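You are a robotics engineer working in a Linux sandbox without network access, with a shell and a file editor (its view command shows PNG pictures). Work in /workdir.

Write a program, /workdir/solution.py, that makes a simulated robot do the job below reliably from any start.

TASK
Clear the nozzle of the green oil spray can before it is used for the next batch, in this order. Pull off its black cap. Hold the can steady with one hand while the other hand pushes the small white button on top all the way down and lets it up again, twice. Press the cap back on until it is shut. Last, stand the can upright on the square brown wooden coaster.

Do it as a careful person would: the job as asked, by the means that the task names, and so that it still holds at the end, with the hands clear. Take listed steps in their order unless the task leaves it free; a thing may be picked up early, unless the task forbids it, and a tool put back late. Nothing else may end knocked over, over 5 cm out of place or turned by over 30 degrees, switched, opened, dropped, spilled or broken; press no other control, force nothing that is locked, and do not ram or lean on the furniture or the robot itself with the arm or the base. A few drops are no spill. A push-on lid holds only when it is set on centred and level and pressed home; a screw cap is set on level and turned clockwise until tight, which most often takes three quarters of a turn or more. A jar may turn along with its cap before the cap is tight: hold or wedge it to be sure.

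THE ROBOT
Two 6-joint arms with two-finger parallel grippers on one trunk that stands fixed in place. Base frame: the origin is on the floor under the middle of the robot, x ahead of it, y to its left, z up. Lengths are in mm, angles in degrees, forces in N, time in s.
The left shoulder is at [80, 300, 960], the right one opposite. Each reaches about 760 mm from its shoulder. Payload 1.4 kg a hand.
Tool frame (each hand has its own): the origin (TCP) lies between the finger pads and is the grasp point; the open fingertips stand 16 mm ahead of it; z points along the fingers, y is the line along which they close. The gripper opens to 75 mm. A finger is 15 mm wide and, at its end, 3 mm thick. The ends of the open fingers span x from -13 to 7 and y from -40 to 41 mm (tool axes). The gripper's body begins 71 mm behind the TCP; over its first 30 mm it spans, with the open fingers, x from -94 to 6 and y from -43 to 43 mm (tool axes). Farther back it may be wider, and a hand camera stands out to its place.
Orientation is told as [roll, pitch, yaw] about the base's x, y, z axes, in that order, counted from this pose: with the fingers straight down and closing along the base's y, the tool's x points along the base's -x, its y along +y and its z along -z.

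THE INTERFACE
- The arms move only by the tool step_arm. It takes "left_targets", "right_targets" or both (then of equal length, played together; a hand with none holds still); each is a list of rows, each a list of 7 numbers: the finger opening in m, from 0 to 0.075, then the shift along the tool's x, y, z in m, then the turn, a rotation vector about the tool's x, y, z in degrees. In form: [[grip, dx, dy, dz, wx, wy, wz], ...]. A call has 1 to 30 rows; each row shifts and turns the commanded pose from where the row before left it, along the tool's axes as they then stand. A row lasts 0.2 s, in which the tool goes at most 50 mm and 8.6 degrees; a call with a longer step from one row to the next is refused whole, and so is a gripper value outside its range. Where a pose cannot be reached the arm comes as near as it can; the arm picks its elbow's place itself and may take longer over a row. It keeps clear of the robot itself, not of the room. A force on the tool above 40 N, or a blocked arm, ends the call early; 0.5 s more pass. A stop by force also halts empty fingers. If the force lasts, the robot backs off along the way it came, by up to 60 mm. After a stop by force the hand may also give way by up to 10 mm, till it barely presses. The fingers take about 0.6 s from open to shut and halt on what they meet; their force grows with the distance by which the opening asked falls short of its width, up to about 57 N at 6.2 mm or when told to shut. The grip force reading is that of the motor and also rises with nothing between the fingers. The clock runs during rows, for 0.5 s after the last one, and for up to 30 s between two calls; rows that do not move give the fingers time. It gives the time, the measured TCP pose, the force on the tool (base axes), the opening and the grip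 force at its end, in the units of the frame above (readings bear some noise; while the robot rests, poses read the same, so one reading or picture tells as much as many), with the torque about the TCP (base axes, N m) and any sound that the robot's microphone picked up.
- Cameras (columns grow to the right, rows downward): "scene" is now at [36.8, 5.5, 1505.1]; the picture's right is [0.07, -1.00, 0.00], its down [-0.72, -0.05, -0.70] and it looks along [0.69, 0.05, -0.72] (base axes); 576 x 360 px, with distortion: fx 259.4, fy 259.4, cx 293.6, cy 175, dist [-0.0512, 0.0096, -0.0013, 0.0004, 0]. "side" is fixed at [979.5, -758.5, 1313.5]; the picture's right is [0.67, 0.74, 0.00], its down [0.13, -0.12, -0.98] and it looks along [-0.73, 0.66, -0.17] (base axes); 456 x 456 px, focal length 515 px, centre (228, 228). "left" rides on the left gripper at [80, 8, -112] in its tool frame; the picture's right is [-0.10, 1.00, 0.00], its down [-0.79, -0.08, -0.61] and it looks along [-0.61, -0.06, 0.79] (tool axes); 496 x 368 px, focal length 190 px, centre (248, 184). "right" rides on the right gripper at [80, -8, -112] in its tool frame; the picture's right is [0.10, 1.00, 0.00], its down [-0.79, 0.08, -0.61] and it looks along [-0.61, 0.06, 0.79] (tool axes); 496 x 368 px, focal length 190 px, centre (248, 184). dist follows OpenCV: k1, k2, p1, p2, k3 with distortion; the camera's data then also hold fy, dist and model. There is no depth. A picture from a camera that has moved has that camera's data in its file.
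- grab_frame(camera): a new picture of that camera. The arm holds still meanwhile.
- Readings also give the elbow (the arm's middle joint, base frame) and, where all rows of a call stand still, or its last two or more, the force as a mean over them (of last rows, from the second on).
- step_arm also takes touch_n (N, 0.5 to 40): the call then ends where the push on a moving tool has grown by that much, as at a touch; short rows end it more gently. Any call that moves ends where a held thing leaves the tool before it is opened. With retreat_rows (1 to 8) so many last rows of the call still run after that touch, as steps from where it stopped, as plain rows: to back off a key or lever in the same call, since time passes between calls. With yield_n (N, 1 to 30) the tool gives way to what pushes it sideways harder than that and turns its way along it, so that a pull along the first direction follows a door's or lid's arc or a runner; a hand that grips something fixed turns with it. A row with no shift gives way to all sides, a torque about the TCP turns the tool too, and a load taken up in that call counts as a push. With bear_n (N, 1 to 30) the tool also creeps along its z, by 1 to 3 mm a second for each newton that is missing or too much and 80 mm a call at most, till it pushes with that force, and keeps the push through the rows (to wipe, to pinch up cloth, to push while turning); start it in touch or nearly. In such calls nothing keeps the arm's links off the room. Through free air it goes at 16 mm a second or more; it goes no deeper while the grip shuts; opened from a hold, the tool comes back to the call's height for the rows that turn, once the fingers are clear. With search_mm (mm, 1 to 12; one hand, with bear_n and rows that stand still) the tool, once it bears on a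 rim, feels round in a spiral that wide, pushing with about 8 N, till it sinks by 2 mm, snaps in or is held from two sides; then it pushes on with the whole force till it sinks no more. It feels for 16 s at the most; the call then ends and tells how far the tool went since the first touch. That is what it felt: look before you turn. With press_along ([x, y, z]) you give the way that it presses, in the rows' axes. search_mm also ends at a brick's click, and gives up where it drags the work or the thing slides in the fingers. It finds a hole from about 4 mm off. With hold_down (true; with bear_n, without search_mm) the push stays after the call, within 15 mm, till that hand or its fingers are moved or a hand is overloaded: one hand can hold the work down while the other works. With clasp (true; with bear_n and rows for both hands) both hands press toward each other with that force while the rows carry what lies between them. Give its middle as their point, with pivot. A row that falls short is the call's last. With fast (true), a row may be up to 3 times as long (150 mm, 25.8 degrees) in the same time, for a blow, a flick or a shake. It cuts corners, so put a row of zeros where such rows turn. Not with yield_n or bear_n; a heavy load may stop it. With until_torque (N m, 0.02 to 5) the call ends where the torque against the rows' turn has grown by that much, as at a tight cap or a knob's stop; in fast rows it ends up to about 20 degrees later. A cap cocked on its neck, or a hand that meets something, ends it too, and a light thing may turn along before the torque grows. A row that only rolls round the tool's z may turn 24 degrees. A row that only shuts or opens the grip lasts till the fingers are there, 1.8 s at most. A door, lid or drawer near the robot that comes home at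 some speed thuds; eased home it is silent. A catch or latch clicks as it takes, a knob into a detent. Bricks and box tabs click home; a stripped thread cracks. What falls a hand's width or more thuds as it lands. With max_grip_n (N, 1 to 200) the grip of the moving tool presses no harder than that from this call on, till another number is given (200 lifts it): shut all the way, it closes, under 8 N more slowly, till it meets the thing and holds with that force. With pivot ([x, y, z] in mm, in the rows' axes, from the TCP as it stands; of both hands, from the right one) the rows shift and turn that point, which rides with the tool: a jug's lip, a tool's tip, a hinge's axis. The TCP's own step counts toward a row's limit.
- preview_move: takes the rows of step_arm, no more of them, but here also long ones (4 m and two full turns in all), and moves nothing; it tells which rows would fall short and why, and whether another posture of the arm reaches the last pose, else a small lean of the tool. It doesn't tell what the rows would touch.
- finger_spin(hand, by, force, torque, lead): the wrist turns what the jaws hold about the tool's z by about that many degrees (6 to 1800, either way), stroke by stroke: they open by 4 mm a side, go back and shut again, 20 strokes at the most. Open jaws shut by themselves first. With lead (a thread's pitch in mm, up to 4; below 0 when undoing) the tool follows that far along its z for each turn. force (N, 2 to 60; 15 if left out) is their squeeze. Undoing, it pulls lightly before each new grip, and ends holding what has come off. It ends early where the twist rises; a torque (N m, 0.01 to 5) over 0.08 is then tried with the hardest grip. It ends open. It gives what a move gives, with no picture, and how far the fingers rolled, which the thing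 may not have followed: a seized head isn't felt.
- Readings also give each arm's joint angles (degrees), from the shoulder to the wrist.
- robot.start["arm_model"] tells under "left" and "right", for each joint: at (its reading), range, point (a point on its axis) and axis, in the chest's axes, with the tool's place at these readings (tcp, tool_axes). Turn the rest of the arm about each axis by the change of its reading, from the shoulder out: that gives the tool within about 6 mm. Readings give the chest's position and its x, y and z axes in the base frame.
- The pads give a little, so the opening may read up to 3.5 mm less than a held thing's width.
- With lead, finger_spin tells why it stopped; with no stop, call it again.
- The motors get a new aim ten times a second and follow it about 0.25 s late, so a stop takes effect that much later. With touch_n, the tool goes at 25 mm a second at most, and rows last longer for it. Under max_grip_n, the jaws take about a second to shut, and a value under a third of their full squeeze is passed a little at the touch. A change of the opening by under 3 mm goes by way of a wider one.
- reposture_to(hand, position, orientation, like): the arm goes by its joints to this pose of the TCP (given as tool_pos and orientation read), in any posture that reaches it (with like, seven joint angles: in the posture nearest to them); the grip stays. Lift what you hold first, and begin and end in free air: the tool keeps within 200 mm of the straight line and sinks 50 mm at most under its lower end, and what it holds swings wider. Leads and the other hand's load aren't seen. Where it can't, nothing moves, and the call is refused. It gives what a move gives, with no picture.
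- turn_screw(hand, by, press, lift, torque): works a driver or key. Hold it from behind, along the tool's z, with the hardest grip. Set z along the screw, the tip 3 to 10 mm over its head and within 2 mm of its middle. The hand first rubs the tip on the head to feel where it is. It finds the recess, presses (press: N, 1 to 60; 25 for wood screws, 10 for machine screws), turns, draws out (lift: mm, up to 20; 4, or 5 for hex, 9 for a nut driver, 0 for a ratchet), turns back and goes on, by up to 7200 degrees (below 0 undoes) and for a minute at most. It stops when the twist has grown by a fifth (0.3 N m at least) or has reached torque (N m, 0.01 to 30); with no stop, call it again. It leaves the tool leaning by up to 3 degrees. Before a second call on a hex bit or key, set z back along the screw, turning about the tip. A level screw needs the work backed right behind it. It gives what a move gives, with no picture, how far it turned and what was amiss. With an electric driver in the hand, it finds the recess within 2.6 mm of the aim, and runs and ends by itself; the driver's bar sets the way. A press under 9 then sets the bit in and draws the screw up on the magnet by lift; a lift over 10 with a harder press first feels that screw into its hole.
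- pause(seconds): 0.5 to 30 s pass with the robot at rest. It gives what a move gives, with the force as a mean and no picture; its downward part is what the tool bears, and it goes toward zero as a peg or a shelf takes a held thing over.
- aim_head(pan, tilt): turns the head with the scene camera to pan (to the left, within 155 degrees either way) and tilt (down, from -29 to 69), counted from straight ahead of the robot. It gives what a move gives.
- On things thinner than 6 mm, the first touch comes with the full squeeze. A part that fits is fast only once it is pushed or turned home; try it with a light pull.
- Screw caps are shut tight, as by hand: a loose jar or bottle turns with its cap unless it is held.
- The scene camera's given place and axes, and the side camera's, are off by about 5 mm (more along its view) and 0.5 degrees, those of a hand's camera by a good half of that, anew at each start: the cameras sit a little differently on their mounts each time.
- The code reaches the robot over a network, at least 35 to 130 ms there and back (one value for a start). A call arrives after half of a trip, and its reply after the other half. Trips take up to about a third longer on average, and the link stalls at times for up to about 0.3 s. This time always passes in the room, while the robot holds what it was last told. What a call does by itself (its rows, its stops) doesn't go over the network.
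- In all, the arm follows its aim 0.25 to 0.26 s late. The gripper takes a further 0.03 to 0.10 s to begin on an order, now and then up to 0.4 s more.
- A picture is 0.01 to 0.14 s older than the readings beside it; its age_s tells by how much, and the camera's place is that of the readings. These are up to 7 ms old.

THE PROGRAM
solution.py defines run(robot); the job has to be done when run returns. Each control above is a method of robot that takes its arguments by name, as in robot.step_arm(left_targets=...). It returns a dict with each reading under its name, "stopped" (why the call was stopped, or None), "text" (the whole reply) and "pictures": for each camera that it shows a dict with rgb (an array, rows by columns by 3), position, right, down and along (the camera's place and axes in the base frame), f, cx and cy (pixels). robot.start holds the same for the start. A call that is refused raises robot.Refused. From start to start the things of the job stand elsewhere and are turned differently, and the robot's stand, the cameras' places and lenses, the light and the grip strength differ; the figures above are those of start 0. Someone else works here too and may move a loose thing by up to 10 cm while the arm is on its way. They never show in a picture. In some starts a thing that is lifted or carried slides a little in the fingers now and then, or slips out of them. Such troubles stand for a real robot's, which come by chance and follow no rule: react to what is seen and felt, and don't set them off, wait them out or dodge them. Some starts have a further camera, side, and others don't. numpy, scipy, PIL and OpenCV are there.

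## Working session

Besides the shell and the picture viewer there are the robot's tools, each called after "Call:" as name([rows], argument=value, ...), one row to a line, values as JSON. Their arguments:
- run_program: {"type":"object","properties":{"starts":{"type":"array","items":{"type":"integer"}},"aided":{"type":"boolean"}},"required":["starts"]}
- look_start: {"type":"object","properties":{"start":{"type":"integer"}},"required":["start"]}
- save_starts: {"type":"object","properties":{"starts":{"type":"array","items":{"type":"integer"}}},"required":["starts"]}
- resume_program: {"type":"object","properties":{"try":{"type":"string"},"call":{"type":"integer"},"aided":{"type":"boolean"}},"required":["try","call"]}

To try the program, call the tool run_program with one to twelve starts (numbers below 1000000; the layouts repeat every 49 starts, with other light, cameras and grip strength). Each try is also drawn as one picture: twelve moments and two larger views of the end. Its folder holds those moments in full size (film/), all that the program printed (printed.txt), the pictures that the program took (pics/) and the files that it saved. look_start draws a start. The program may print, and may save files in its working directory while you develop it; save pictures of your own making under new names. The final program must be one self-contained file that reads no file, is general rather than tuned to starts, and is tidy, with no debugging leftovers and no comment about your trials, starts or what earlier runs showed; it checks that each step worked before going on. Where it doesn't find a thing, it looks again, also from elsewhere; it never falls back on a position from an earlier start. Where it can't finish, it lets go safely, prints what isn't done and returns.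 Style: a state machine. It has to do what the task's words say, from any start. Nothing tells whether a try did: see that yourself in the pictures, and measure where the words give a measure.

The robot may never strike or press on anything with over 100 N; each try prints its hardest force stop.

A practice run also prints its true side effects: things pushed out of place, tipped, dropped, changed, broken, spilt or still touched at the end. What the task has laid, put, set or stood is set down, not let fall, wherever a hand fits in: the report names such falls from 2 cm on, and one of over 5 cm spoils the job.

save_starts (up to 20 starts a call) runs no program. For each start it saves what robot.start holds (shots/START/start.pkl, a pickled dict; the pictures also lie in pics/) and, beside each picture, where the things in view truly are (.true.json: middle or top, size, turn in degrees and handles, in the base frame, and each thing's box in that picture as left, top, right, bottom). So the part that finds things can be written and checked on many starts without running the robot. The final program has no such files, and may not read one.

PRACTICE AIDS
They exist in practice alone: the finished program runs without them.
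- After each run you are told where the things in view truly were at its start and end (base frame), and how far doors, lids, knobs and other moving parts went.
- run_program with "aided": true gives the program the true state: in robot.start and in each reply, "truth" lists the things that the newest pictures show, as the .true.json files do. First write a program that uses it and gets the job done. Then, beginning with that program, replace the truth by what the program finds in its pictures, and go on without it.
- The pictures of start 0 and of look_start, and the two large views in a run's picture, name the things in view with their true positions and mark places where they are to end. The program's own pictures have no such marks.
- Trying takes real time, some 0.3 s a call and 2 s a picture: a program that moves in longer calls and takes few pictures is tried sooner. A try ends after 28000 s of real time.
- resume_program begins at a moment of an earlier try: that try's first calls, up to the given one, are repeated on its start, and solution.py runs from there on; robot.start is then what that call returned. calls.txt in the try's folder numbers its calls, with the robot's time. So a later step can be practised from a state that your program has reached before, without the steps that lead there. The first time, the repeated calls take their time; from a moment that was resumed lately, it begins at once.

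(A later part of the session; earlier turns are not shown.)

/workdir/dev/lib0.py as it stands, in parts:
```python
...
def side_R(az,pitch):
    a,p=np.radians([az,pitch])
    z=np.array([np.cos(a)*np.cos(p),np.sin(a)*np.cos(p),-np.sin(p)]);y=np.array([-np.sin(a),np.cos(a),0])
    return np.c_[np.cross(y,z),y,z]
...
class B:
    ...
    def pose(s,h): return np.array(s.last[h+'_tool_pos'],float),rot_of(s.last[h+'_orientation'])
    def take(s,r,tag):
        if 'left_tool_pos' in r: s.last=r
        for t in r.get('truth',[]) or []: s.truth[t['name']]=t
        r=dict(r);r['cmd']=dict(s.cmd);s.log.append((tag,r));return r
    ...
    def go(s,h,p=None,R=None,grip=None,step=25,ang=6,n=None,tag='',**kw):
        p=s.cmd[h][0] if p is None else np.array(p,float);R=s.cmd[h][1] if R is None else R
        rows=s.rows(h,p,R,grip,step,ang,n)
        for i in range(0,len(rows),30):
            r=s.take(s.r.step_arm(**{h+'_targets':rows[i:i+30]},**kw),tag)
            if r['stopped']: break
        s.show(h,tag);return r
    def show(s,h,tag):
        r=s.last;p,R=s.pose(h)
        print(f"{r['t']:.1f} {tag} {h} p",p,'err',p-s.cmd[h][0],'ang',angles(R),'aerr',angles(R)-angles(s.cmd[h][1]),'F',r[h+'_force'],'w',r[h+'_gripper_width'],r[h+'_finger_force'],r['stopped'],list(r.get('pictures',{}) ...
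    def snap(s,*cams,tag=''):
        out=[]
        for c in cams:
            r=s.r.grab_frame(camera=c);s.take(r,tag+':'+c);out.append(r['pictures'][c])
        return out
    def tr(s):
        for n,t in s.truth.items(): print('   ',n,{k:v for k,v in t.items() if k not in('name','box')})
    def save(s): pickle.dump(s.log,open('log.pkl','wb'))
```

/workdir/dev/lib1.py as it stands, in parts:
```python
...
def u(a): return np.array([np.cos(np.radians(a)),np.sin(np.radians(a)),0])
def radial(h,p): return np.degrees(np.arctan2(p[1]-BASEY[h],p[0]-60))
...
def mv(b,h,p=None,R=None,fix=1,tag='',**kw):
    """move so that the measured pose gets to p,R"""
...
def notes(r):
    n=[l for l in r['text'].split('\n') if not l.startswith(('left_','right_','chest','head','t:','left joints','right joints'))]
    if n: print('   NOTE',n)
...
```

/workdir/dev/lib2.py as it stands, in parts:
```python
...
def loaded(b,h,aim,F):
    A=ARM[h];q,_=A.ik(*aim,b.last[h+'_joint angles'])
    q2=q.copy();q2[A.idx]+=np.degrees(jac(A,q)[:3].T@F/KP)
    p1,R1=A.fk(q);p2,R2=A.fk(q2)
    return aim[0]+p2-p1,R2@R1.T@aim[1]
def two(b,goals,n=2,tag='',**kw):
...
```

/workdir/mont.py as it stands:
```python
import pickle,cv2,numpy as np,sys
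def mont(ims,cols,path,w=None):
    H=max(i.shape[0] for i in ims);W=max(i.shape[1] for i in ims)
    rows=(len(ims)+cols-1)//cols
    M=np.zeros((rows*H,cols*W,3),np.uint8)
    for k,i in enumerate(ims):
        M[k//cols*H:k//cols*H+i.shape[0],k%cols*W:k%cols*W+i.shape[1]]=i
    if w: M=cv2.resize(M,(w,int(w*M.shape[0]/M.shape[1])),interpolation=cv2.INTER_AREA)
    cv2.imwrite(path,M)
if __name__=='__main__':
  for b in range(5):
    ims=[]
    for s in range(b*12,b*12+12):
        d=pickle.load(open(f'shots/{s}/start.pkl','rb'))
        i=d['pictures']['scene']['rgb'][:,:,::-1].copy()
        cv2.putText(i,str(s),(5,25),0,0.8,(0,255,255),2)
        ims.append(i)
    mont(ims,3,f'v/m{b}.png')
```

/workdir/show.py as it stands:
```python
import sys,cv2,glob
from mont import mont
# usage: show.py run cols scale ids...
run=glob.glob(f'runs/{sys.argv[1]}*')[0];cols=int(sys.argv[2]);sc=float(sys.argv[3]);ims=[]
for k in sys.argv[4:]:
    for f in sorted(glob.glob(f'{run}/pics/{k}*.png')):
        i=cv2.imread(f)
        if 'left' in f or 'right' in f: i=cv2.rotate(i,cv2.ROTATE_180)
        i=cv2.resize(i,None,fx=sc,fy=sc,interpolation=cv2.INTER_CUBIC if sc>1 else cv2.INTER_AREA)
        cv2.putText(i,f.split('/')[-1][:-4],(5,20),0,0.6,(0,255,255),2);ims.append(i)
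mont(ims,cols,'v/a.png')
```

Call:
resume_program(try="005_start0", call=44, aided=true)

```text
start 0: the program ran to its end; ended at 62 s after 26 calls; force stops 0; side effects: oil spray is still touched; oil spray/cap is still touched; picture: runs/007_start0/film.png
truly, at the start (base frame, mm): oil spray can middle [565.0, -15.0, 1016.0], turned -90.0 degrees; wooden coaster middle [510.0, -204.0, 944.0], turned -46.0 degrees; spray can cap middle [565.0, -15.0, 1104.0], turned -90.0 degrees
truly, at the end (base frame, mm): oil spray can middle [478.0, 78.0, 1017.0], turned -21.0 degrees; wooden coaster middle [510.0, -204.0, 944.0], turned -46.0 degrees; spray can cap middle [474.0, 79.0, 1105.0], turned -20.0 degrees; side plate middle [750.0, -75.0, 950.0], turned -90.0 degrees; cooling rack middle [770.0, 250.0, 949.0], turned -90.0 degrees
truly, parts that move: spray button slides from 0 (shut) to 3 (open) mm: -0 at the start, -0 to -0 on the way, -0 at the end
474.0, 79.0, 1107.0] 3 [1074.0, 1139.0] None
      spray button [475.0, 78.0, 1102.0] None None -0.0
56.0 press4 left p [ 475.4   77.5 1118.6] err [10.6 -6.8 32.4] ang [-32.   29.7  -0.3] aerr [ 0.3 -6.9  0.3] F [2.3, -0.6, 6.4] w 57.4 57.1 None []
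      oil spray can [478.0, 78.0, 1017.0] 2 [940.0, 1094.0] None
      spray can cap [474.0, 79.0, 1107.0] 3 [1074.0, 1139.0] None
      spray button [475.0, 78.0, 1102.0] None None -0.0
57.0 press6 left p [ 475.5   77.7 1117.3] err [16.9 -9.9 46.5] ang [-32.   29.8  -0.3] aerr [  0.5 -10.2   0.6] F [-1.6, 1.0, 4.8] w 57.4 57.0 None []
      oil spray can [478.0, 78.0, 1017.0] 2 [940.0, 1094.0] None
      spray can cap [474.0, 79.0, 1106.0] 3 [1074.0, 1139.0] None
      spray button [475.0, 78.0, 1102.0] None None -0.0
58.0 press8 left p [ 475.    77.  1116.8] err [ 23.2 -14.3  60.7] ang [-31.9  29.9  -0.2] aerr [  0.8 -13.4   0.9] F [0.4, 0.2, 8.4] w 57.4 56.7 None []
      oil spray can [478.0, 78.0, 1017.0] 2 [940.0, 1094.0] None
      spray can cap [474.0, 79.0, 1106.0] 3 [1074.0, 1139.0] None
      spray button [475.0, 78.0, 1102.0] None None -0.0
59.0 press10 left p [ 474.4   77.7 1115.6] err [ 30.  -17.5  73.5] ang [-32.   30.4  -0.3] aerr [  1.  -16.3   1.1] F [-1.3, 0.9, 7.1] w 57.4 56.4 None []
      oil spray can [478.0, 78.0, 1017.0] 2 [940.0, 1094.0] None
      spray can cap [474.0, 79.0, 1106.0] 3 [1074.0, 1139.0] None
      spray button [475.0, 78.0, 1102.0] None None -0.0
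60.0 press12 left p [ 474.3   77.8 1114. ] err [ 37.8 -21.6  85.3] ang [-31.9  30.7  -0.3] aerr [  1.4 -19.4   1.3] F [0.5, 0.6, 12.7] w 57.4 56.9 None []
      oil spray can [478.0, 78.0, 1017.0] 2 [940.0, 1094.0] None
      spray can cap [474.0, 79.0, 1106.0] 3 [1074.0, 1138.0] None
      spray button [475.0, 78.0, 1102.0] None None -0.0
61.0 press14 left p [ 474.2   79.4 1113. ] err [ 46.1 -24.4  97. ] ang [-31.8  30.6  -0.3] aerr [  1.9 -22.9   1.6] F [2.9, -1.6, 14.8] w 57.4 56.9 None []
   NOTE ['heard: snap']
      oil spray can [478.0, 78.0, 1017.0] 2 [940.0, 1094.0] None
      spray can cap [474.0, 79.0, 1105.0] 3 [1073.0, 1138.0] None
      spray button [475.0, 78.0, 1102.0] None None -0.0
62.5 relax left p [ 475.3   77.6 1118.6] err [ 0.  -1.   0.1] ang [-31.9  29.4  -0.4] aerr [ 0.1 -0.4 -0.3] F [-0.8, 1.1, -1.3] w 57.4 57.0 None []
      oil spray can [478.0, 78.0, 1017.0] 2 [940.0, 1094.0] None
      spray can cap [474.0, 79.0, 1105.0] 3 [1073.0, 1138.0] None
      spray button [475.0, 78.0, 1102.0] None None -0.0
```

```bash
cd /workdir; cat > pr.py <<'E'
import sys,glob,re
t=open(glob.glob(f'runs/{sys.argv[1]}*')[0]+'/printed.txt').read()
t=re.sub(r'\.0\b','',t);t=re.sub(r'\n +oil spray can',' CAN',t);t=re.sub(r'\n +spray can cap',' CAP',t);t=re.sub(r'\n +spray button',' BTN',t)
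t=t.replace(' None []','').replace(' None','').replace(', ',' ');t=re.sub(r' +',' ',t);print(t)
E
python3 pr.py 007
```

```text
41.1 grip left p [ 474.7 77.7 1118.8] err [-0.6 -0.9 0.3] ang [-32.2 29.8 -0.2] aerr [-0.1 -0. -0.1] F [0.5 0.3 0.9] w 57.4 57.3
42.1 pull2 left p [ 474.9 77.8 1119.3] err [ -4.6 1.5 -16.1] ang [-32.2 29.7 -0.2] aerr [-0.2 3.3 -0.4] F [-2.5 2.8 -4.4] w 57.4 57.1
42.1 pull2 right p [ 479.8 66.2 1054.2] err [ 0.7 1. 12.5] ang [98.7 3.4 -1.9] aerr [ 0.3 -0.6 -2.5] F [-5 -2.6 -0.1] w 55.1 56.4 CAN [477 78 1017] 3 [940 1094] CAP [473 79 1106] 3 [1073 1138]
43.1 pull4 left p [ 475.4 78.6 1119.7] err [ -7.6 4.3 -33.1] ang [-32.1 29.5 -0.2] aerr [-0.2 6.5 -0.7] F [-4.7 1.6 -6.8] w 57.4 57
43.1 pull4 right p [ 480.1 65.8 1053.8] err [ 1.9 1.5 25. ] ang [98.5 3.3 -1.9] aerr [ 0.2 -1.5 -5. ] F [-3.5 -1.7 2.8] w 55.1 56.5 CAN [477 78 1017] 3 [940 1094] CAP [473 79 1106] 3 [1073 1138]
44.1 pull6 left p [ 475.2 77.7 1120.7] err [-10.6 5. -49.9] ang [-32.2 29.5 -0.3] aerr [-0.4 9.9 -1.1] F [-1.5 1.5 -8.8] w 57.4 56.7
44.1 pull6 right p [ 480. 66.2 1053.3] err [ 3.2 2.9 37.3] ang [98.5 3.4 -1.8] aerr [ 0.3 -2.3 -7.4] F [-1.9 -2.2 5.8] w 55.1 56.3 CAN [477 78 1017] 3 [940 1094] CAP [473 79 1106] 3 [1073 1138]
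45.2 pull8 left p [ 475.4 77.9 1121.2] err [-12.3 6.4 -67.5] ang [-32.1 29.4 -0.2] aerr [-0.3 13.1 -1.3] F [-2.6 3 -10.6] w 57.4 57
45.2 pull8 right p [ 480. 66.4 1052.6] err [ 4.8 4.2 49.3] ang [98.5 3.5 -1.8] aerr [ 0.4 -3. -9.9] F [-2.6 -1.5 7.8] w 55.1 56.3 CAN [477 78 1017] 3 [940 1094] CAP [473 79 1106] 3 [1073 1138]
46.2 pull10 left p [ 488.6 71.5 1200.3] err [-0.3 0.8 -6.9] ang [-31.5 14.2 1.1] aerr [ 0.3 1.3 -0.3] F [0.1 1.1 -0.8] w 57.4 56.9
46.2 pull10 right p [ 481.2 65.6 1051.3] err [ 8.1 4.8 60.6] ang [98.1 3.4 -1.1] aerr [ -0.1 -4. -11.7] F [-1.6 -1.2 9] w 55.1 56.1
 NOTE ['heard: pop'] CAN [478 78 1017] 2 [940 1094] CAP [490 71 1187] 18 [1148 1227] CAN [478 78 1017] 2 [940 1094] CAP [490 71 1187] 18 [1148 1227] BTN [475 78 1102] -0
47.7 relax left p [ 475.1 78.2 1167.1] err [-0.2 -0.4 -1.4] ang [-31.9 29.8 -0.3] aerr [ 0.1 -0. -0.2] F [-4.4 3.6 -4.8] w 57.4 57.4
47.7 relax right p [ 480.3 65.8 1054.6] err [ 0.6 0. -0.1] ang [98.4 3.1 -1.9] aerr [-0.2 -0.1 0. ] F [1.7 -0.7 0.4] w 55.1 56.2 CAN [478 78 1017] 2 [940 1094] CAP [473 79 1154] 3 [1122 1186] BTN [475 78 1102] -0 CAN [478 78 1017] 2 [940 1094] CAP [473 79 1154] 3 [1122 1186] BTN [475 78 1102] -0
49 on30 left p [ 476.7 77.6 1141.1] err [ 1.4 -1. -7.4] ang [-32.1 31. -0.5] aerr [-0. 1.2 -0.4] F [3 -1 1.5] w 57.4 57.8 CAN [478 78 1017] 2 [940 1094] CAP [475 79 1128] 1 [1096 1159] BTN [475 78 1102] -0
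50.2 on15 left p [ 476.8 77.3 1127.1] err [ 1.5 -1.3 -6.4] ang [-32.1 31. -0.5] aerr [-0. 1.2 -0.4] F [3.8 -2.2 2.5] w 57.4 56.9 CAN [478 78 1017] 2 [940 1094] CAP [475 79 1113] 1 [1082 1145] BTN [475 78 1102] -0
51.5 on8 left p [ 476.7 76.9 1120.4] err [ 1.4 -1.7 -6.1] ang [-31.9 31. -0.5] aerr [ 0.1 1.2 -0.4] F [3.7 -1.6 2.9] w 57.4 56.4 CAN [478 78 1017] 2 [940 1094] CAP [475 79 1107] 1 [1075 1139] BTN [475 78 1102] -0
52.7 on4 left p [ 476.5 77. 1119.9] err [ 1.2 -1.6 -2.6] ang [-32. 30.3 -0.5] aerr [-0. 0.5 -0.4] F [3.9 -1.1 4.3] w 57.4 57 CAN [478 78 1017] 2 [940 1094] CAP [475 79 1107] 2 [1075 1139] BTN [475 78 1102] -0
53.9 on0 left p [ 476. 77.1 1119.9] err [ 0.7 -1.5 1.4] ang [-32. 29.8 -0.4] aerr [ 0. -0. -0.3] F [3.8 -1.4 5] w 57.4 57.4 CAN [478 78 1017] 2 [940 1094] CAP [475 79 1107] 3 [1074 1139] BTN [475 78 1102] -0
55 press2 left p [ 475.4 77.1 1119.1] err [ 5. -4.2 17. ] ang [-31.9 29.6 -0.2] aerr [ 0.3 -3.6 0.1] F [-1.5 0.9 0.7] w 57.4 57.3 CAN [478 78 1017] 2 [940 1094] CAP [474 79 1107] 3 [1074 1139] BTN [475 78 1102] -0
56 press4 left p [ 475.4 77.5 1118.6] err [10.6 -6.8 32.4] ang [-32. 29.7 -0.3] aerr [ 0.3 -6.9 0.3] F [2.3 -0.6 6.4] w 57.4 57.1 CAN [478 78 1017] 2 [940 1094] CAP [474 79 1107] 3 [1074 1139] BTN [475 78 1102] -0
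57 press6 left p [ 475.5 77.7 1117.3] err [16.9 -9.9 46.5] ang [-32. 29.8 -0.3] aerr [ 0.5 -10.2 0.6] F [-1.6 1 4.8] w 57.4 57 CAN [478 78 1017] 2 [940 1094] CAP [474 79 1106] 3 [1074 1139] BTN [475 78 1102] -0
58 press8 left p [ 475. 77. 1116.8] err [ 23.2 -14.3 60.7] ang [-31.9 29.9 -0.2] aerr [ 0.8 -13.4 0.9] F [0.4 0.2 8.4] w 57.4 56.7 CAN [478 78 1017] 2 [940 1094] CAP [474 79 1106] 3 [1074 1139] BTN [475 78 1102] -0
59 press10 left p [ 474.4 77.7 1115.6] err [ 30. -17.5 73.5] ang [-32. 30.4 -0.3] aerr [ 1. -16.3 1.1] F [-1.3 0.9 7.1] w 57.4 56.4 CAN [478 78 1017] 2 [940 1094] CAP [474 79 1106] 3 [1074 1139] BTN [475 78 1102] -0
60 press12 left p [ 474.3 77.8 1114. ] err [ 37.8 -21.6 85.3] ang [-31.9 30.7 -0.3] aerr [ 1.4 -19.4 1.3] F [0.5 0.6 12.7] w 57.4 56.9 CAN [478 78 1017] 2 [940 1094] CAP [474 79 1106] 3 [1074 1138] BTN [475 78 1102] -0
61 press14 left p [ 474.2 79.4 1113. ] err [ 46.1 -24.4 97. ] ang [-31.8 30.6 -0.3] aerr [ 1.9 -22.9 1.6] F [2.9 -1.6 14.8] w 57.4 56.9
 NOTE ['heard: snap'] CAN [478 78 1017] 2 [940 1094] CAP [474 79 1105] 3 [1073 1138] BTN [475 78 1102] -0
62.5 relax left p [ 475.3 77.6 1118.6] err [ 0. -1. 0.1] ang [-31.9 29.4 -0.4] aerr [ 0.1 -0.4 -0.3] F [-0.8 1.1 -1.3] w 57.4 57 CAN [478 78 1017] 2 [940 1094] CAP [474 79 1105] 3 [1073 1138] BTN [475 78 1102] -0
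```

```bash
cd /workdir; grep -n "47.7" runs/007_start0/calls.txt
cat > dev/e5.py <<'E'
def run(robot):
    b=B(robot);b.grip['right']=0;b.grip['left']=0
    try:
        top=b.cmd['left']
        P=np.array([470,215,0.]);az=radial('left',P)
        mv(b,'left',P+1160*Z,side_R(az,32),tag='aside',fix=0);tr(b)
        mv(b,'left',P+1005*Z,side_R(az,32),tag='low');tr(b)
        b.snap('left','scene',tag='low')
        aim=(b.cmd['left'][0]-19*Z,b.cmd['left'][1])
        two(b,{'left':aim},n=4,tag='down');tr(b)
        two(b,{'left':loaded(b,'left',aim,-2*Z)},n=4,tag='down2');tr(b)
        two(b,{'left':aim},n=4,tag='relax');tr(b)
        b.go('left',grip=0.075,tag='open');tr(b)
        b.snap('left',tag='open')
        mv(b,'left',b.pose('left')[0]-45*u(az)+25*Z,tag='back',fix=0);tr(b)
        b.snap('left','scene',tag='back')
        can=np.array([475,78,0.]);azl=-32;RL=side_R(azl,10)
        mv(b,'left',b.pose('left')[0]+120*Z,tag='up',fix=0)
        mv(b,'left',can+1140*Z-50*u(azl),RL,tag='pre',grip=0)
        b.snap('left',tag='pre')
        mv(b,'left',can+1130*Z,RL,tag='over')
        b.snap('left','right','scene',tag='over')
        aim=(b.cmd['left'][0]-14*Z,b.cmd['left'][1])
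        two(b,{'left':aim},n=4,tag='touch');tr(b,'spray button')
        b.snap('left',tag='touch')
        for F in range(2,23,2):
            r=two(b,{'left':loaded(b,'left',aim,-F*Z)},tag=f'press{F}');tr(b,'spray button')
            if F in (8,14,22): b.snap('left',tag=f'press{F}')
        two(b,{'left':aim},n=6,tag='relax');tr(b)
        mv(b,'left',can+1130*Z,RL,tag='over');tr(b)
        b.snap('left',tag='over')
    finally: b.save()
E
cat dev/lib0.py dev/lib1.py dev/lib2.py dev/e5.py > solution.py
```

```text
52:52 47.7 s step_arm
53:53 47.7 s grab_frame
```

Call:
resume_program(try="007_start0", call=52, aided=true)

```text
start 0: the program ran to its end; ended at 85 s after 42 calls; force stops 0; side effects: oil spray is still touched; oil spray button is still touched; picture: runs/008_start0/film.png
truly, at the start (base frame, mm): oil spray can middle [565.0, -15.0, 1016.0], turned -90.0 degrees; wooden coaster middle [510.0, -204.0, 944.0], turned -46.0 degrees; spray can cap middle [565.0, -15.0, 1104.0], turned -90.0 degrees
truly, at the end (base frame, mm): oil spray can middle [478.0, 78.0, 1017.0], turned -21.0 degrees; spray button middle [475.0, 78.0, 1102.0], slid to -0.0 (shut 0.0, open 3.0); wooden coaster middle [510.0, -204.0, 944.0], turned -46.0 degrees; spray can cap middle [466.0, 218.0, 971.0], turned 3.0 degrees; side plate middle [750.0, -75.0, 950.0], turned -90.0 degrees; cooling rack middle [770.0, 250.0, 949.0], turned -90.0 degrees
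truly, parts that move: top drawer slides from 0 (shut) to 615 (open) mm: 0 at the start, 0 to 0 on the way, 0 at the end; spray button slides from 0 (shut) to 3 (open) mm: -0 at the start, -0 to 1 on the way, -0 at the end
left p [ 479.5   73.8 1113.7] err [ 35.9 -18.9 112.8] ang [-32.2  10.7  -0. ] aerr [  0.5 -22.3   2. ] F [-0.1, 0.0, 2.5] w 0.0 44.0 None []
   NOTE ['stops so far: 1']
      spray button [475.0, 79.0, 1102.0] None None -0.0
74.7 press14 left p [ 479.8   75.1 1112.8] err [ 45.4 -22.3 129.5] ang [-32.1  11.2  -0. ] aerr [  0.9 -25.8   2.3] F [-3.0, 1.2, 3.1] w 0.0 43.8 None []
   NOTE ['stops so far: 1']
      spray button [475.0, 79.0, 1102.0] None None -0.0
75.8 press16 left p [ 480.    74.8 1112.1] err [ 55.7 -27.7 145.4] ang [-32.1  11.6  -0. ] aerr [  1.3 -29.3   2.6] F [-1.0, -0.1, 7.4] w 0.0 43.6 None []
   NOTE ['stops so far: 1']
      spray button [475.0, 79.0, 1102.0] None None 0.0
76.8 press18 left p [ 479.5   74.6 1110.4] err [ 66.1 -33.4 159.4] ang [-32.1  11.9   0. ] aerr [  1.7 -32.9   3. ] F [-2.3, 0.5, 7.2] w 0.0 43.8 None []
   NOTE ['stops so far: 1']
      spray button [475.0, 79.0, 1101.0] None None 1.0
78.2 press20 left p [ 482.4   72.9 1119.3] err [ 80.6 -41.  183.1] ang [-32.1  10.4   0.1] aerr [  2.2 -38.4   3.4] F [0.2, 0.3, 1.0] w 0.0 43.8 stopped in row 2 (left hand): the arm was blocked; the commanded pose is now the measured one []
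   NOTE ['heard: click', 'stops so far: 2', 'stopped in row 2 (left hand): the arm was blocked; the commanded pose is now the measured one']
      spray button [476.0, 78.0, 1102.0] None None -0.0
79.2 press22 left p [ 481.    74.7 1113.5] err [ 91.4 -45.4 191.1] ang [-32.1  12.   -0. ] aerr [  2.8 -40.7   3.5] F [-1.8, -0.1, 3.1] w 0.0 43.8 None []
   NOTE ['stops so far: 2']
      spray button [476.0, 78.0, 1102.0] None None -0.0
81.5 relax left p [ 449.6   88.9 1299.3] err [-29.6  14.5 178.9] ang [-32.8 -25.    3.2] aerr [ -0.8 -34.3   3.1] F [-1.7, 0.7, -2.7] w 0.0 43.5 None []
   NOTE ['stops so far: 2']
      oil spray can [478.0, 78.0, 1017.0] 2 [940.0, 1094.0] None
      spray can cap [466.0, 218.0, 971.0] 0 [940.0, 1002.0] None
      spray button [476.0, 78.0, 1102.0] None None -0.0
83.5 over left p [ 553.4   36.7 1190.7] err [ 48.8 -26.8 239.6] ang [-32.2   7.7   0.4] aerr [  1.5 -36.6   3.4] F [-6.5, 3.3, -4.2] w 0.0 43.9 None []
85.1 over left p [ 528.2   53.3 1108.5] err [102.  -51.5 218.1] ang [-32.    7.4   0.3] aerr [  1.9 -39.2   3.7] F [6.3, -3.5, 5.1] w 0.0 44.0 None []
   NOTE ['stops so far: 2']
      oil spray can [478.0, 78.0, 1017.0] 2 [940.0, 1094.0] None
      spray can cap [466.0, 218.0, 971.0] 0 [940.0, 1002.0] None
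      spray button [475.0, 78.0, 1102.0] None None -0.0
```

```bash
cd /workdir; python3 pr.py 008 | head -24;  python3 show.py 008 4 1 $(ls runs/008_start0/pics | grep png | grep -v "^000"  | cut -c1-3 | tail -n 14 | head -12)
```

```text
49.4 aside left p [ 473.7 211.7 1159.9] err [ 3.7 -3.3 -0.1] ang [-12.2 32. 0.1] aerr [-0.5 -0. 0.1] F [3.8 -2.3 2.8] w 56.5 52.6 CAN [478 78 1017] 2 [940 1094] CAP [469 212 1148] 2 [1116 1181]
51.4 low left p [ 465.9 217.1 1010.6] err [-0.4 -1.2 5.5] ang [-11.6 32.2 -0.1] aerr [-0.4 0.2 0.1] F [0.3 -2 1.9] w 56.5 52.5
52.2 low left p [ 468.8 214.7 1004.2] err [-1.6 -1.5 4.7] ang [-11.7 31.7 0. ] aerr [-0.3 -0.1 0.1] F [-3.7 1.1 0.4] w 56.5 52.6 CAN [478 78 1017] 2 [940 1094] CAP [465 217 993] 2 [960 1026]
54 down left p [470.4 215. 985.3] err [ 0. -1.2 4.8] ang [-11.6 31.7 -0. ] aerr [-0.2 -0.1 0.1] F [-0.4 -0.7 2.2] w 56.5 52.4 CAN [478 78 1017] 2 [940 1094] CAP [466 217 974] 2 [941 1007] BTN [474 79 1102] -0
55.4 down2 left p [468.8 214.1 983. ] err [ 6.8 -3.8 17.2] ang [-11.8 32. -0.2] aerr [-0.4 -3.1 -0.1] F [2.8 1 3.3] w 56.5 53 CAN [478 78 1017] 2 [940 1094] CAP [465 217 972] 2 [940 1005] BTN [474 79 1102] -0
56.8 relax left p [470.4 215.4 983.9] err [ 0. -0.8 3.4] ang [-11.7 31.5 -0.2] aerr [-0.3 -0.3 -0.2] F [0.6 -0.6 1.6] w 56.5 52.2 CAN [478 78 1017] 2 [940 1094] CAP [466 217 972] 2 [940 1005] BTN [474 79 1102] -0
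57.8 open left p [470.3 214.5 983.2] err [-0.1 -1.7 2.7] ang [-11.6 31.7 -0.1] aerr [-0.3 -0.1 -0.1] F [-1.9 0.3 0.2] w 74.5 0.1 CAN [478 78 1017] 2 [940 1094] CAP [466 218 971] 0 [940 1002] BTN [474 79 1102] -0
59 back left p [ 429.9 221.8 1005.6] err [ 3.6 -3.5 0.1] ang [-11.6 31.6 0.1] aerr [-0.2 -0.2 0.1] F [6.1 -1.3 1.5] w 74.5 0 CAN [478 78 1017] 2 [940 1094] CAP [466 218 971] 0 [940 1002] BTN [474 79 1102] -0
60.8 up left p [ 428.5 224.1 1122.8] err [ 2.2 -1.2 -2.7] ang [-11.4 31.8 0.1] aerr [-0. -0. 0.2] F [-4.7 0.1 -5.2] w 74.5 0.1
62.4 pre left p [ 430.6 108.1 1145.2] err [0.2 2.4 2.5] ang [-31.4 10.1 -0.4] aerr [ 0.6 0.1 -0.2] F [0.3 1.6 1.3] w 0 43.8
63.2 pre left p [ 432.7 104.2 1140.9] err [0.3 2.1 3.4] ang [-32. 9.8 0.1] aerr [ 0.6 -0.1 -0.1] F [0.3 1.1 2.6] w 0 43.4
64.5 over left p [ 470.5 79.5 1122.2] err [-4.2 3.6 -4.4] ang [-32.6 10.8 -0. ] aerr [-0. 0.7 -0.1] F [-4 2.9 -3] w 0 43.7
65.3 over left p [ 477.3 76.1 1132.8] err [-1.9 1.7 -1.6] ang [-32.2 9.8 0.2] aerr [-0.2 0.5 0.1] F [-0.9 0.8 -2.5] w 0 43.7
66.9 touch left p [ 478.8 73.8 1123.8] err [-0.4 -0.6 3.4] ang [-32.1 9.5 0.2] aerr [-0.1 0.2 0.1] F [0.8 0.5 1.7] w 0 43.5 BTN [474 79 1102] -0
68 press2 left p [ 478.6 74. 1114.4] err [ 2.7 -2.2 15.3] ang [-32.2 10.9 -0.1] aerr [-0.2 -2.4 0.2] F [-0.7 0.2 3.3] w 0 44.2 BTN [474 79 1102] -0
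69 press4 left p [ 479. 75.2 1113.3] err [ 7.6 -3.3 35. ] ang [-32.2 11.1 -0.1] aerr [-0.1 -6.1 0.6] F [-1.2 0.5 2.2] w 0 43.7 BTN [474 79 1102] -0
70.1 press6 left p [ 478.3 73.7 1112.6] err [12.3 -7.6 54.7] ang [-32.3 11.1 -0. ] aerr [ -0.1 -10.1 1. ] F [-1.9 1.1 3.4] w 0 43.4 BTN [474 79 1102] -0
71.1 press8 left p [ 478.7 74.7 1111.5] err [19.2 -9.9 73.3] ang [-32.2 11.3 -0. ] aerr [ 0.1 -13.8 1.3] F [-1.7 0.9 6.8] w 0 43.9 BTN [474 79 1101] 0.6
72.7 press10 left p [ 481.1 73.5 1119. ] err [ 29.1 -14.9 99.8] ang [-32.1 9.5 0. ] aerr [ 0.4 -19.6 1.8] F [-0.3 0.3 -0.6] w 0 44.1 stopped in row 2 (left hand): the arm was blocked; the commanded pose is now the measured one []
 NOTE ['heard: click' 'stops so far: 1' 'stopped in row 2 (left hand): the arm was blocked; the commanded pose is now the measured one'] BTN [475 79 1102] -0
73.7 press12 left p [ 479.5 73.8 1113.7] err [ 35.9 -18.9 112.8] ang [-32.2 10.7 -0. ] aerr [ 0.5 -22.3 2. ] F [-0.1 0 2.5] w 0 44
 NOTE ['stops so far: 1'] BTN [475 79 1102] -0
74.7 press14 left p [ 479.8 75.1 1112.8] err [ 45.4 -22.3 129.5] ang [-32.1 11.2 -0. ] aerr [ 0.9 -25.8 2.3] F [-3 1.2 3.1] w 0 43.8
 NOTE ['stops so far: 1'] BTN [475 79 1102] -0
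```

View /workdir/v/a.png

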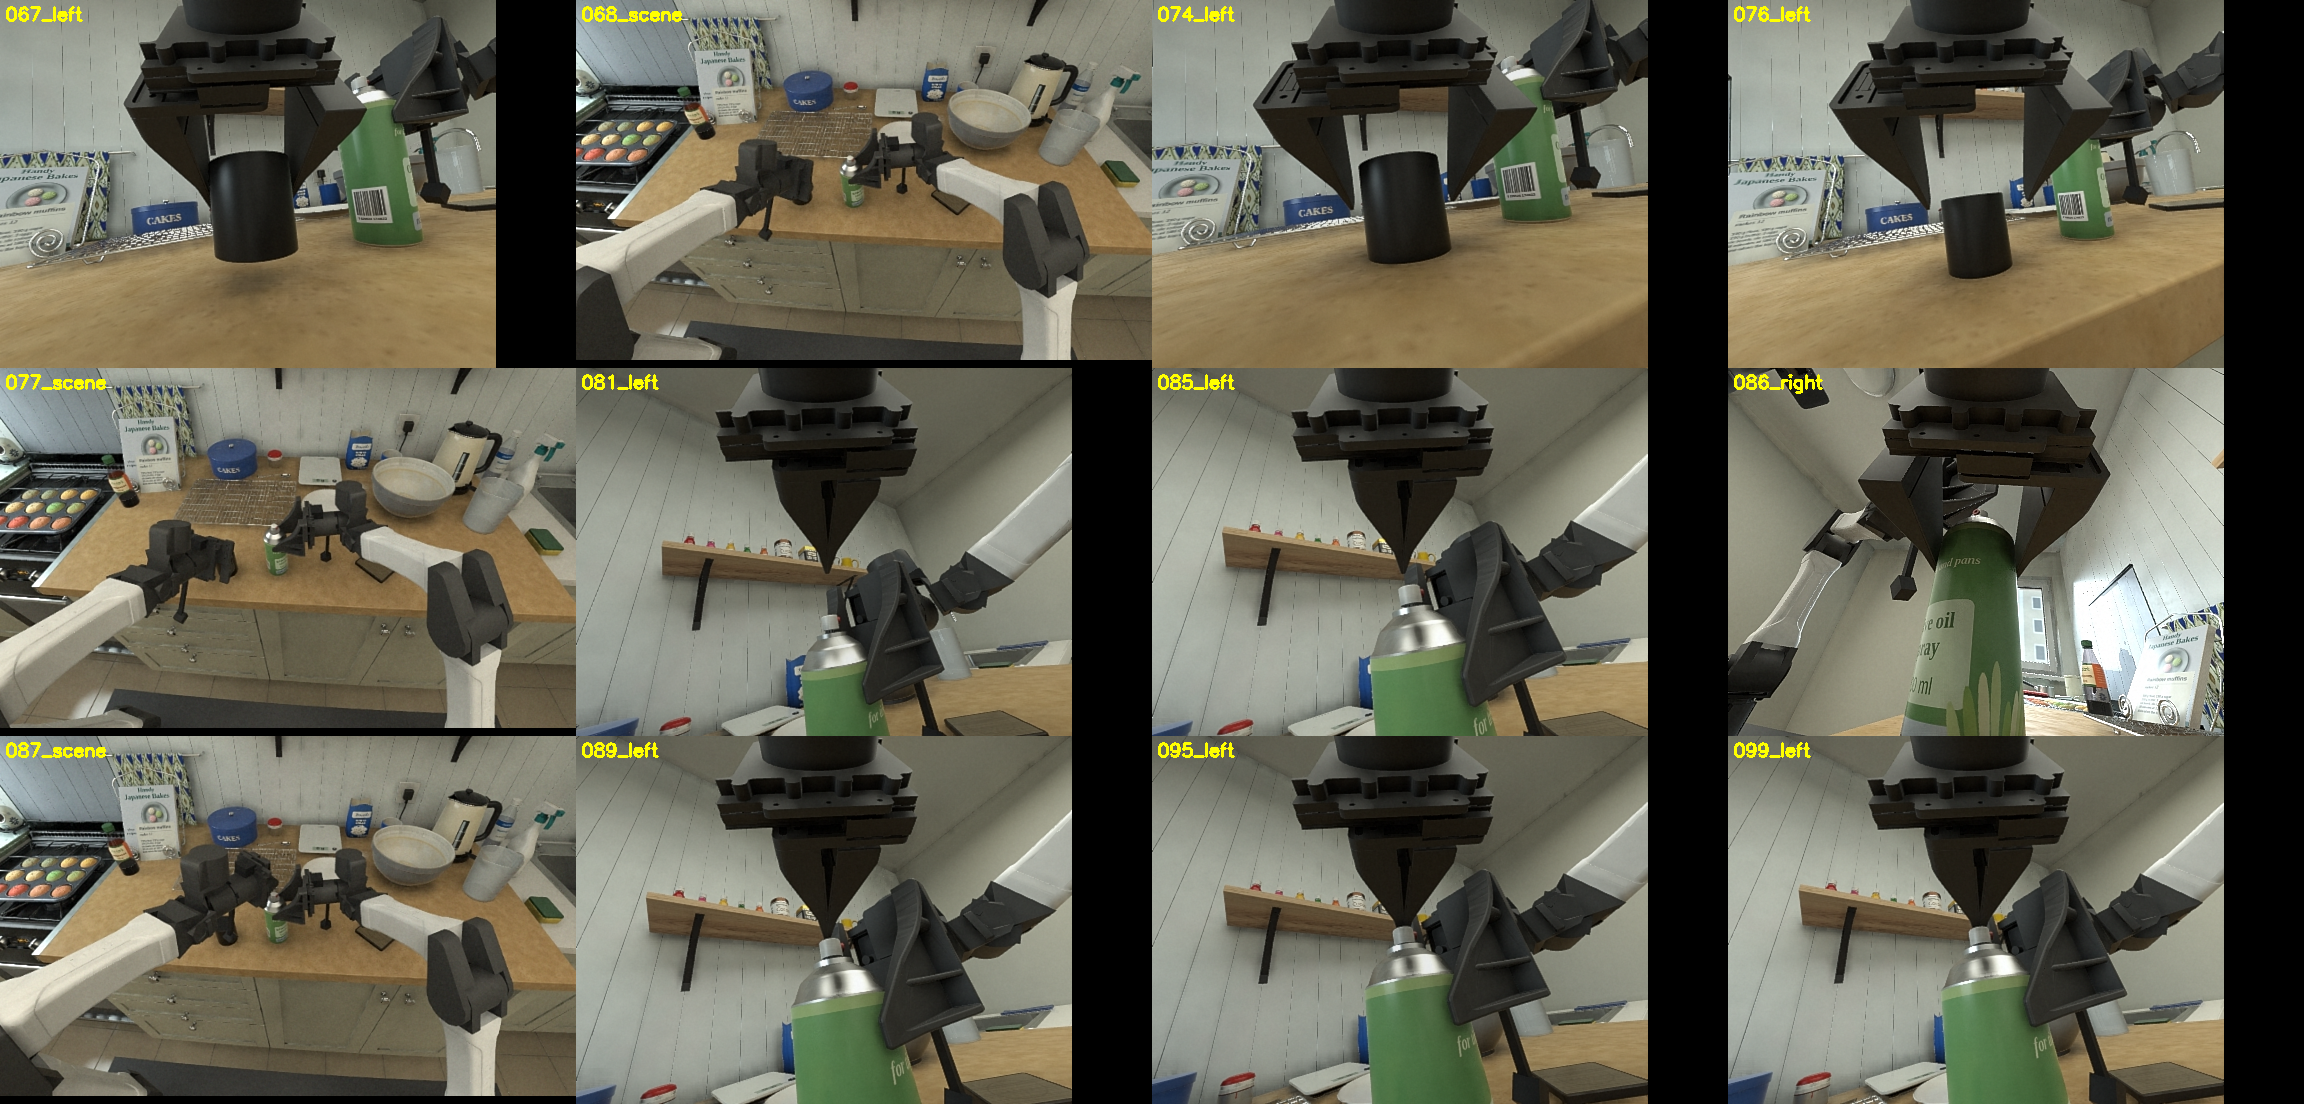

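```bash
cd /workdir; grep -E " 66.9 " runs/008_start0/calls.txt
cat > dev/e6.py <<'E'
def run(robot):
    b=B(robot);b.grip['right']=0;b.grip['left']=0
    try:
        aim=(b.cmd['left'][0]-12*Z,b.cmd['left'][1])
        for F in [0,2,4,6]+list(np.arange(7,18.1,.75)):
            r=two(b,{'left':loaded(b,'left',aim,-F*Z)},tag=f'press{F}');tr(b,'spray button')
            if r['stopped']: b.cmd['left']=b.pose('left');break
        b.snap('left',tag='pressed')
        two(b,{'left':aim},n=6,tag='relax');tr(b,'spray button')
    finally: b.save()
E
cat dev/lib0.py dev/lib1.py dev/lib2.py dev/e6.py > solution.py
```

```text
75 66.9 s step_arm
```

Call:
resume_program(try="008_start0", call=75, aided=true)

```text
start 0: the program ran to its end; ended at 78 s after 10 calls; force stops 0; side effects: oil spray is still touched; oil spray button is still touched; picture: runs/009_start0/film.png
truly, at the start (base frame, mm): oil spray can middle [565.0, -15.0, 1016.0], turned -90.0 degrees; wooden coaster middle [510.0, -204.0, 944.0], turned -46.0 degrees; spray can cap middle [565.0, -15.0, 1104.0], turned -90.0 degrees
truly, at the end (base frame, mm): oil spray can middle [478.0, 78.0, 1017.0], turned -21.0 degrees; spray button middle [475.0, 79.0, 1102.0], slid to -0.0 (shut 0.0, open 3.0); wooden coaster middle [510.0, -204.0, 944.0], turned -46.0 degrees; spray can cap middle [467.0, 217.0, 971.0], turned 2.0 degrees; side plate middle [750.0, -75.0, 950.0], turned -90.0 degrees; cooling rack middle [770.0, 250.0, 949.0], turned -90.0 degrees
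truly, parts that move: spray button slides from 0 (shut) to 3 (open) mm: -0 at the start, -0 to 1.3 on the way, -0 at the end; top drawer slides from 0 (shut) to 615 (open) mm: 0 at the start, 0 to 0 on the way, 0 at the end
68.0 press0 left p [ 480.4   73.3 1114.7] err [ 1.9 -0.5  1.7] ang [-32.2   8.9   0.1] aerr [ 0.1 -0.5  0.1] F [0.1, -0.5, 2.1] w 0.0 43.8 None []
      spray button [474.0, 79.0, 1102.0] None None -0.0
69.0 press2 left p [ 480.6   73.9 1113.6] err [ 5.6 -1.7 21.8] ang [-32.2   9.    0.1] aerr [ 0.2 -4.3  0.4] F [-2.2, 1.5, 1.7] w 0.0 43.9 None []
      spray button [474.0, 79.0, 1102.0] None None -0.0
70.0 press4 left p [ 480.5   73.2 1112.6] err [10.1 -4.8 41.6] ang [-32.2   9.    0.2] aerr [ 0.2 -8.3  0.9] F [1.1, -0.6, 6.0] w 0.0 43.8 None []
      spray button [474.0, 79.0, 1102.0] None None -0.0
71.0 press6 left p [ 480.    72.5 1111.7] err [15.2 -8.4 61. ] ang [-32.2   9.2   0.2] aerr [  0.4 -12.    1.3] F [0.9, 0.2, 7.9] w 0.0 43.3 None []
      spray button [474.0, 79.0, 1102.0] None None 0.1
72.0 press7.0 left p [ 480.2   72.4 1110.4] err [ 18.6 -10.2  69.6] ang [-32.2   9.2   0.2] aerr [  0.4 -14.    1.5] F [-3.4, 2.5, 5.2] w 0.0 44.1 None []
      spray button [474.0, 79.0, 1101.0] None None 0.8
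73.2 press7.75 left p [ 480.8   74.1 1110.2] err [21.8 -9.8 76.7] ang [-32.    9.3   0.2] aerr [  0.7 -15.4   1.6] F [1.2, -1.4, 8.6] w 0.0 44.0 None []
      spray button [474.0, 79.0, 1101.0] None None 0.9
74.2 press8.5 left p [ 480.5   73.7 1109.2] err [ 24.2 -11.6  83. ] ang [-32.1   9.3   0.3] aerr [  0.7 -16.9   1.8] F [-0.6, -0.9, 10.0] w 0.0 44.2 None []
      spray button [474.0, 79.0, 1100.0] None None 1.3
75.7 press9.25 left p [ 483.2   72.8 1119.5] err [ 29.7 -13.9 100.4] ang [-32.    6.9   0.4] aerr [  0.8 -20.8   2.1] F [-0.7, 0.8, 1.1] w 0.0 43.5 stopped in row 2 (left hand): the arm was blocked; the commanded pose is now the measured one []
   NOTE ['heard: click', 'stops so far: 1', 'stopped in row 2 (left hand): the arm was blocked; the commanded pose is now the measured one']
      spray button [475.0, 79.0, 1102.0] None None -0.0
77.6 relax left p [ 480.5   73.4 1114.2] err [ 2.  -0.4  1.2] ang [-32.1   8.8   0.2] aerr [ 0.2 -0.6  0.1] F [3.5, -1.8, 1.3] w 0.0 43.8 None []
   NOTE ['stops so far: 1']
      spray button [475.0, 79.0, 1102.0] None None -0.0
```

```bash
cd /workdir; python3 pr.py 009 | head -8
```

```text
68 press0 left p [ 480.4 73.3 1114.7] err [ 1.9 -0.5 1.7] ang [-32.2 8.9 0.1] aerr [ 0.1 -0.5 0.1] F [0.1 -0.5 2.1] w 0 43.8 BTN [474 79 1102] -0
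69 press2 left p [ 480.6 73.9 1113.6] err [ 5.6 -1.7 21.8] ang [-32.2 9. 0.1] aerr [ 0.2 -4.3 0.4] F [-2.2 1.5 1.7] w 0 43.9 BTN [474 79 1102] -0
70 press4 left p [ 480.5 73.2 1112.6] err [10.1 -4.8 41.6] ang [-32.2 9. 0.2] aerr [ 0.2 -8.3 0.9] F [1.1 -0.6 6] w 0 43.8 BTN [474 79 1102] -0
71 press6 left p [ 480. 72.5 1111.7] err [15.2 -8.4 61. ] ang [-32.2 9.2 0.2] aerr [ 0.4 -12. 1.3] F [0.9 0.2 7.9] w 0 43.3 BTN [474 79 1102] 0.1
72 press7 left p [ 480.2 72.4 1110.4] err [ 18.6 -10.2 69.6] ang [-32.2 9.2 0.2] aerr [ 0.4 -14. 1.5] F [-3.4 2.5 5.2] w 0 44.1 BTN [474 79 1101] 0.8
73.2 press7.75 left p [ 480.8 74.1 1110.2] err [21.8 -9.8 76.7] ang [-32. 9.3 0.2] aerr [ 0.7 -15.4 1.6] F [1.2 -1.4 8.6] w 0 44 BTN [474 79 1101] 0.9
74.2 press8.5 left p [ 480.5 73.7 1109.2] err [ 24.2 -11.6 83. ] ang [-32.1 9.3 0.3] aerr [ 0.7 -16.9 1.8] F [-0.6 -0.9 10] w 0 44.2 BTN [474 79 1100] 1.3
75.7 press9.25 left p [ 483.2 72.8 1119.5] err [ 29.7 -13.9 100.4] ang [-32. 6.9 0.4] aerr [ 0.8 -20.8 2.1] F [-0.7 0.8 1.1] w 0 43.5 stopped in row 2 (left hand): the arm was blocked; the commanded pose is now the measured one []
```

```bash
cd /workdir; cat > dev/e7.py <<'E'
def run(robot):
    b=B(robot);b.grip['right']=0;b.grip['left']=0
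    home=b.pose('left')
    def reset(R=None):
        mv(b,'left',home[0]+20*Z,b.pose('left')[1],tag='up',fix=0)
        mv(b,'left',home[0]+20*Z,home[1] if R is None else R,tag='home')
        return (b.cmd['left'][0]-30*Z,b.cmd['left'][1])
    try:
        print('A position only')
        aim=(b.cmd['left'][0]-12*Z,b.cmd['left'][1])
        for d in range(40,161,15):
            r=two(b,{'left':(aim[0]-d*Z,aim[1])},tag=f'd{d}');tr(b,'spray button')
            if r['stopped']: break
        b.cmd['left']=b.pose('left') if r['stopped'] else b.cmd['left']
        if not r['stopped']: two(b,{'left':aim},n=6)
        print('B bear_n')
        aim=reset()
        two(b,{'left':loaded(b,'left',aim,-6*Z)},n=4,tag='6N');tr(b,'spray button')
        for k in range(2):
            R=b.cmd['left'][1]
            r=b.take(robot.step_arm(left_targets=[[0]*7]*12,bear_n=15,press_along=list(R.T@-Z)),'bear');b.show('left','bear');notes(r);tr(b,'spray button')
        r=b.take(robot.pause(seconds=1),'p');b.show('left','pause');notes(r);tr(b,'spray button')
    finally: b.save()
E
cat dev/lib0.py dev/lib1.py dev/lib2.py dev/e7.py > solution.py
```

```text
(no output)
```

Call:
resume_program(try="008_start0", call=75, aided=true)

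```text
start 0: the program ran to its end; ended at 86 s after 13 calls; force stops 0; side effects: oil spray is still touched; oil spray button is still touched; picture: runs/010_start0/film.png
truly, at the start (base frame, mm): oil spray can middle [565.0, -15.0, 1016.0], turned -90.0 degrees; wooden coaster middle [510.0, -204.0, 944.0], turned -46.0 degrees; spray can cap middle [565.0, -15.0, 1104.0], turned -90.0 degrees
truly, at the end (base frame, mm): oil spray can middle [488.0, 72.0, 1017.0], turned -25.0 degrees; spray button middle [490.0, 70.0, 1102.0], slid to -0.0 (shut 0.0, open 3.0); wooden coaster middle [510.0, -204.0, 944.0], turned -46.0 degrees; spray can cap middle [467.0, 217.0, 971.0], turned 2.0 degrees; side plate middle [750.0, -75.0, 950.0], turned -90.0 degrees; cooling rack middle [770.0, 250.0, 949.0], turned -90.0 degrees
truly, parts that move: spray button slides from 0 (shut) to 3 (open) mm: -0 at the start, -0 to 1.7 on the way, -0 at the end
1.0] None None 0.3
71.0 d85 left p [ 488.    68.8 1110.5] err [ 9.5 -5.  82.5] ang [-32.2  -5.7   1.6] aerr [  0.1 -15.1   1.5] F [-4.2, 2.6, 9.8] w 0.0 44.1 None []
      spray button [481.0, 75.0, 1100.0] None None 0.9
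72.0 d100 left p [ 489.6   67.6 1109.5] err [11.1 -6.2 96.5] ang [-32.3  -8.4   1.8] aerr [ -0.  -17.8   1.8] F [-5.4, 3.6, 11.0] w 0.0 44.0 None []
   NOTE ['heard: click']
      spray button [483.0, 74.0, 1100.0] None None 1.6
73.5 d115 left p [ 489.9   68.2 1121.1] err [ 11.4  -5.6 123.1] ang [-32.3 -13.8   2.2] aerr [  0.  -23.2   2.2] F [-1.4, 0.2, 0.0] w 0.0 43.7 stopped in row 2 (left hand): the arm was blocked; the commanded pose is now the measured one []
   NOTE ['stops so far: 1', 'stopped in row 2 (left hand): the arm was blocked; the commanded pose is now the measured one']
      spray button [485.0, 74.0, 1101.0] None None -0.0
B bear_n
74.4 up left p [ 481.5   73.4 1123.2] err [  3.   -0.4 -21.8] ang [-32.3 -10.3   1.9] aerr [ 0.   3.5 -0.3] F [0.5, -0.2, -3.1] w 0.0 43.5 None []
   NOTE ['stops so far: 1']
75.8 home left p [ 476.9   74.8 1157.8] err [ 1.4  0.6 -9. ] ang [-32.5   8.    0.3] aerr [-0.3  2.1 -0.1] F [-2.0, 1.7, -2.7] w 0.0 43.9 None []
76.7 home left p [ 478.1   73.3 1149.7] err [ 1.   0.1 -4.3] ang [-32.1   9.1   0.2] aerr [-0.1  1.8  0. ] F [-0.2, 1.0, 0.1] w 0.0 43.9 None []
   NOTE ['stops so far: 1']
78.1 6N left p [ 477.5   73.8 1113.1] err [12.7 -5.8 52.5] ang [-32.3  10.1   0.1] aerr [-0.1 -9.2  0.9] F [0.8, -2.4, 7.8] w 0.0 43.6 None []
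   NOTE ['stops so far: 1']
      spray button [484.0, 74.0, 1101.0] None None 0.3
81.1 bear left p [ 479.3   72.5 1108.7] err [14.5 -7.1 48.1] ang [-32.5   4.1   0.6] aerr [ -0.3 -15.2   1.5] F [-4.3, 1.3, 9.6] w 0.0 43.5 None []
   NOTE ['heard: click', 'stops so far: 1']
      spray button [486.0, 73.0, 1100.0] None None 1.7
84.6 bear left p [ 483.1   70.  1116.3] err [18.3 -9.6 55.7] ang [-32.7  -2.6   1.2] aerr [ -0.5 -21.9   2.1] F [-1.5, 1.0, 0.4] w 0.0 43.8 stopped in row 12 (left hand): the arm was blocked; the commanded pose is now the measured one []
   NOTE ['stops so far: 2', 'stopped in row 12 (left hand): the arm was blocked; the commanded pose is now the measured one']
      spray button [490.0, 70.0, 1102.0] None None -0.0
86.2 pause left p [ 482.8   69.9 1113.7] err [18.  -9.7 53.1] ang [-32.6  -2.    1.2] aerr [ -0.4 -21.3   2. ] F [-1.1, 0.4, 0.4] w 0.0 43.9 None []
   NOTE ['stops so far: 2']
      spray button [490.0, 70.0, 1102.0] None None -0.0
```

```bash
cd /workdir; python3 pr.py 010 | head -12
```

```text
A position only
68 d40 left p [ 484.7 71.1 1112.7] err [ 6.2 -2.7 39.7] ang [-32.2 2.6 0.8] aerr [ 0.1 -6.8 0.7] F [-2.6 0.6 5.9] w 0 43.8 BTN [477 77 1101] -0
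69 d55 left p [ 486.3 70.3 1112. ] err [ 7.8 -3.5 54. ] ang [-32.1 -0.2 1.1] aerr [ 0.2 -9.6 1. ] F [-3.1 1.6 7.2] w 0 43.2 BTN [479 77 1101] -0
70 d70 left p [ 486.3 69.2 1111.5] err [ 7.8 -4.6 68.5] ang [-32.3 -3. 1.3] aerr [ -0. -12.4 1.2] F [-3.3 2.4 7.5] w 0 43.8 BTN [480 76 1101] 0.3
71 d85 left p [ 488. 68.8 1110.5] err [ 9.5 -5. 82.5] ang [-32.2 -5.7 1.6] aerr [ 0.1 -15.1 1.5] F [-4.2 2.6 9.8] w 0 44.1 BTN [481 75 1100] 0.9
72 d100 left p [ 489.6 67.6 1109.5] err [11.1 -6.2 96.5] ang [-32.3 -8.4 1.8] aerr [ -0. -17.8 1.8] F [-5.4 3.6 11] w 0 44
 NOTE ['heard: click'] BTN [483 74 1100] 1.6
73.5 d115 left p [ 489.9 68.2 1121.1] err [ 11.4 -5.6 123.1] ang [-32.3 -13.8 2.2] aerr [ 0. -23.2 2.2] F [-1.4 0.2 0] w 0 43.7 stopped in row 2 (left hand): the arm was blocked; the commanded pose is now the measured one []
 NOTE ['stops so far: 1' 'stopped in row 2 (left hand): the arm was blocked; the commanded pose is now the measured one'] BTN [485 74 1101] -0
B bear_n
74.4 up left p [ 481.5 73.4 1123.2] err [ 3. -0.4 -21.8] ang [-32.3 -10.3 1.9] aerr [ 0. 3.5 -0.3] F [0.5 -0.2 -3.1] w 0 43.5
 NOTE ['stops so far: 1']
```

```bash
cd /workdir; cat > dev/e8.py <<'E'
def run(robot):
    b=B(robot);b.grip['right']=0;b.grip['left']=0
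    home=b.pose('left')
    try:
        print('A one call')
        aim=(b.cmd['left'][0]-12*Z,b.cmd['left'][1])
        rows=[]
        for F in [0,2,4,6,7,8,9,10,11,12,13,14,15,16,16,16,16,14,12,10,8,6,4,2,0]:
            rows+=b.rows('left',*loaded(b,'left',aim,-F*Z),n=1)
        r=b.take(robot.step_arm(left_targets=rows),'ramp');b.show('left','ramp');notes(r);tr(b,'spray button')
    finally: b.save()
E
cat dev/lib0.py dev/lib1.py dev/lib2.py dev/e8.py > solution.py
```

```text
(no output)
```

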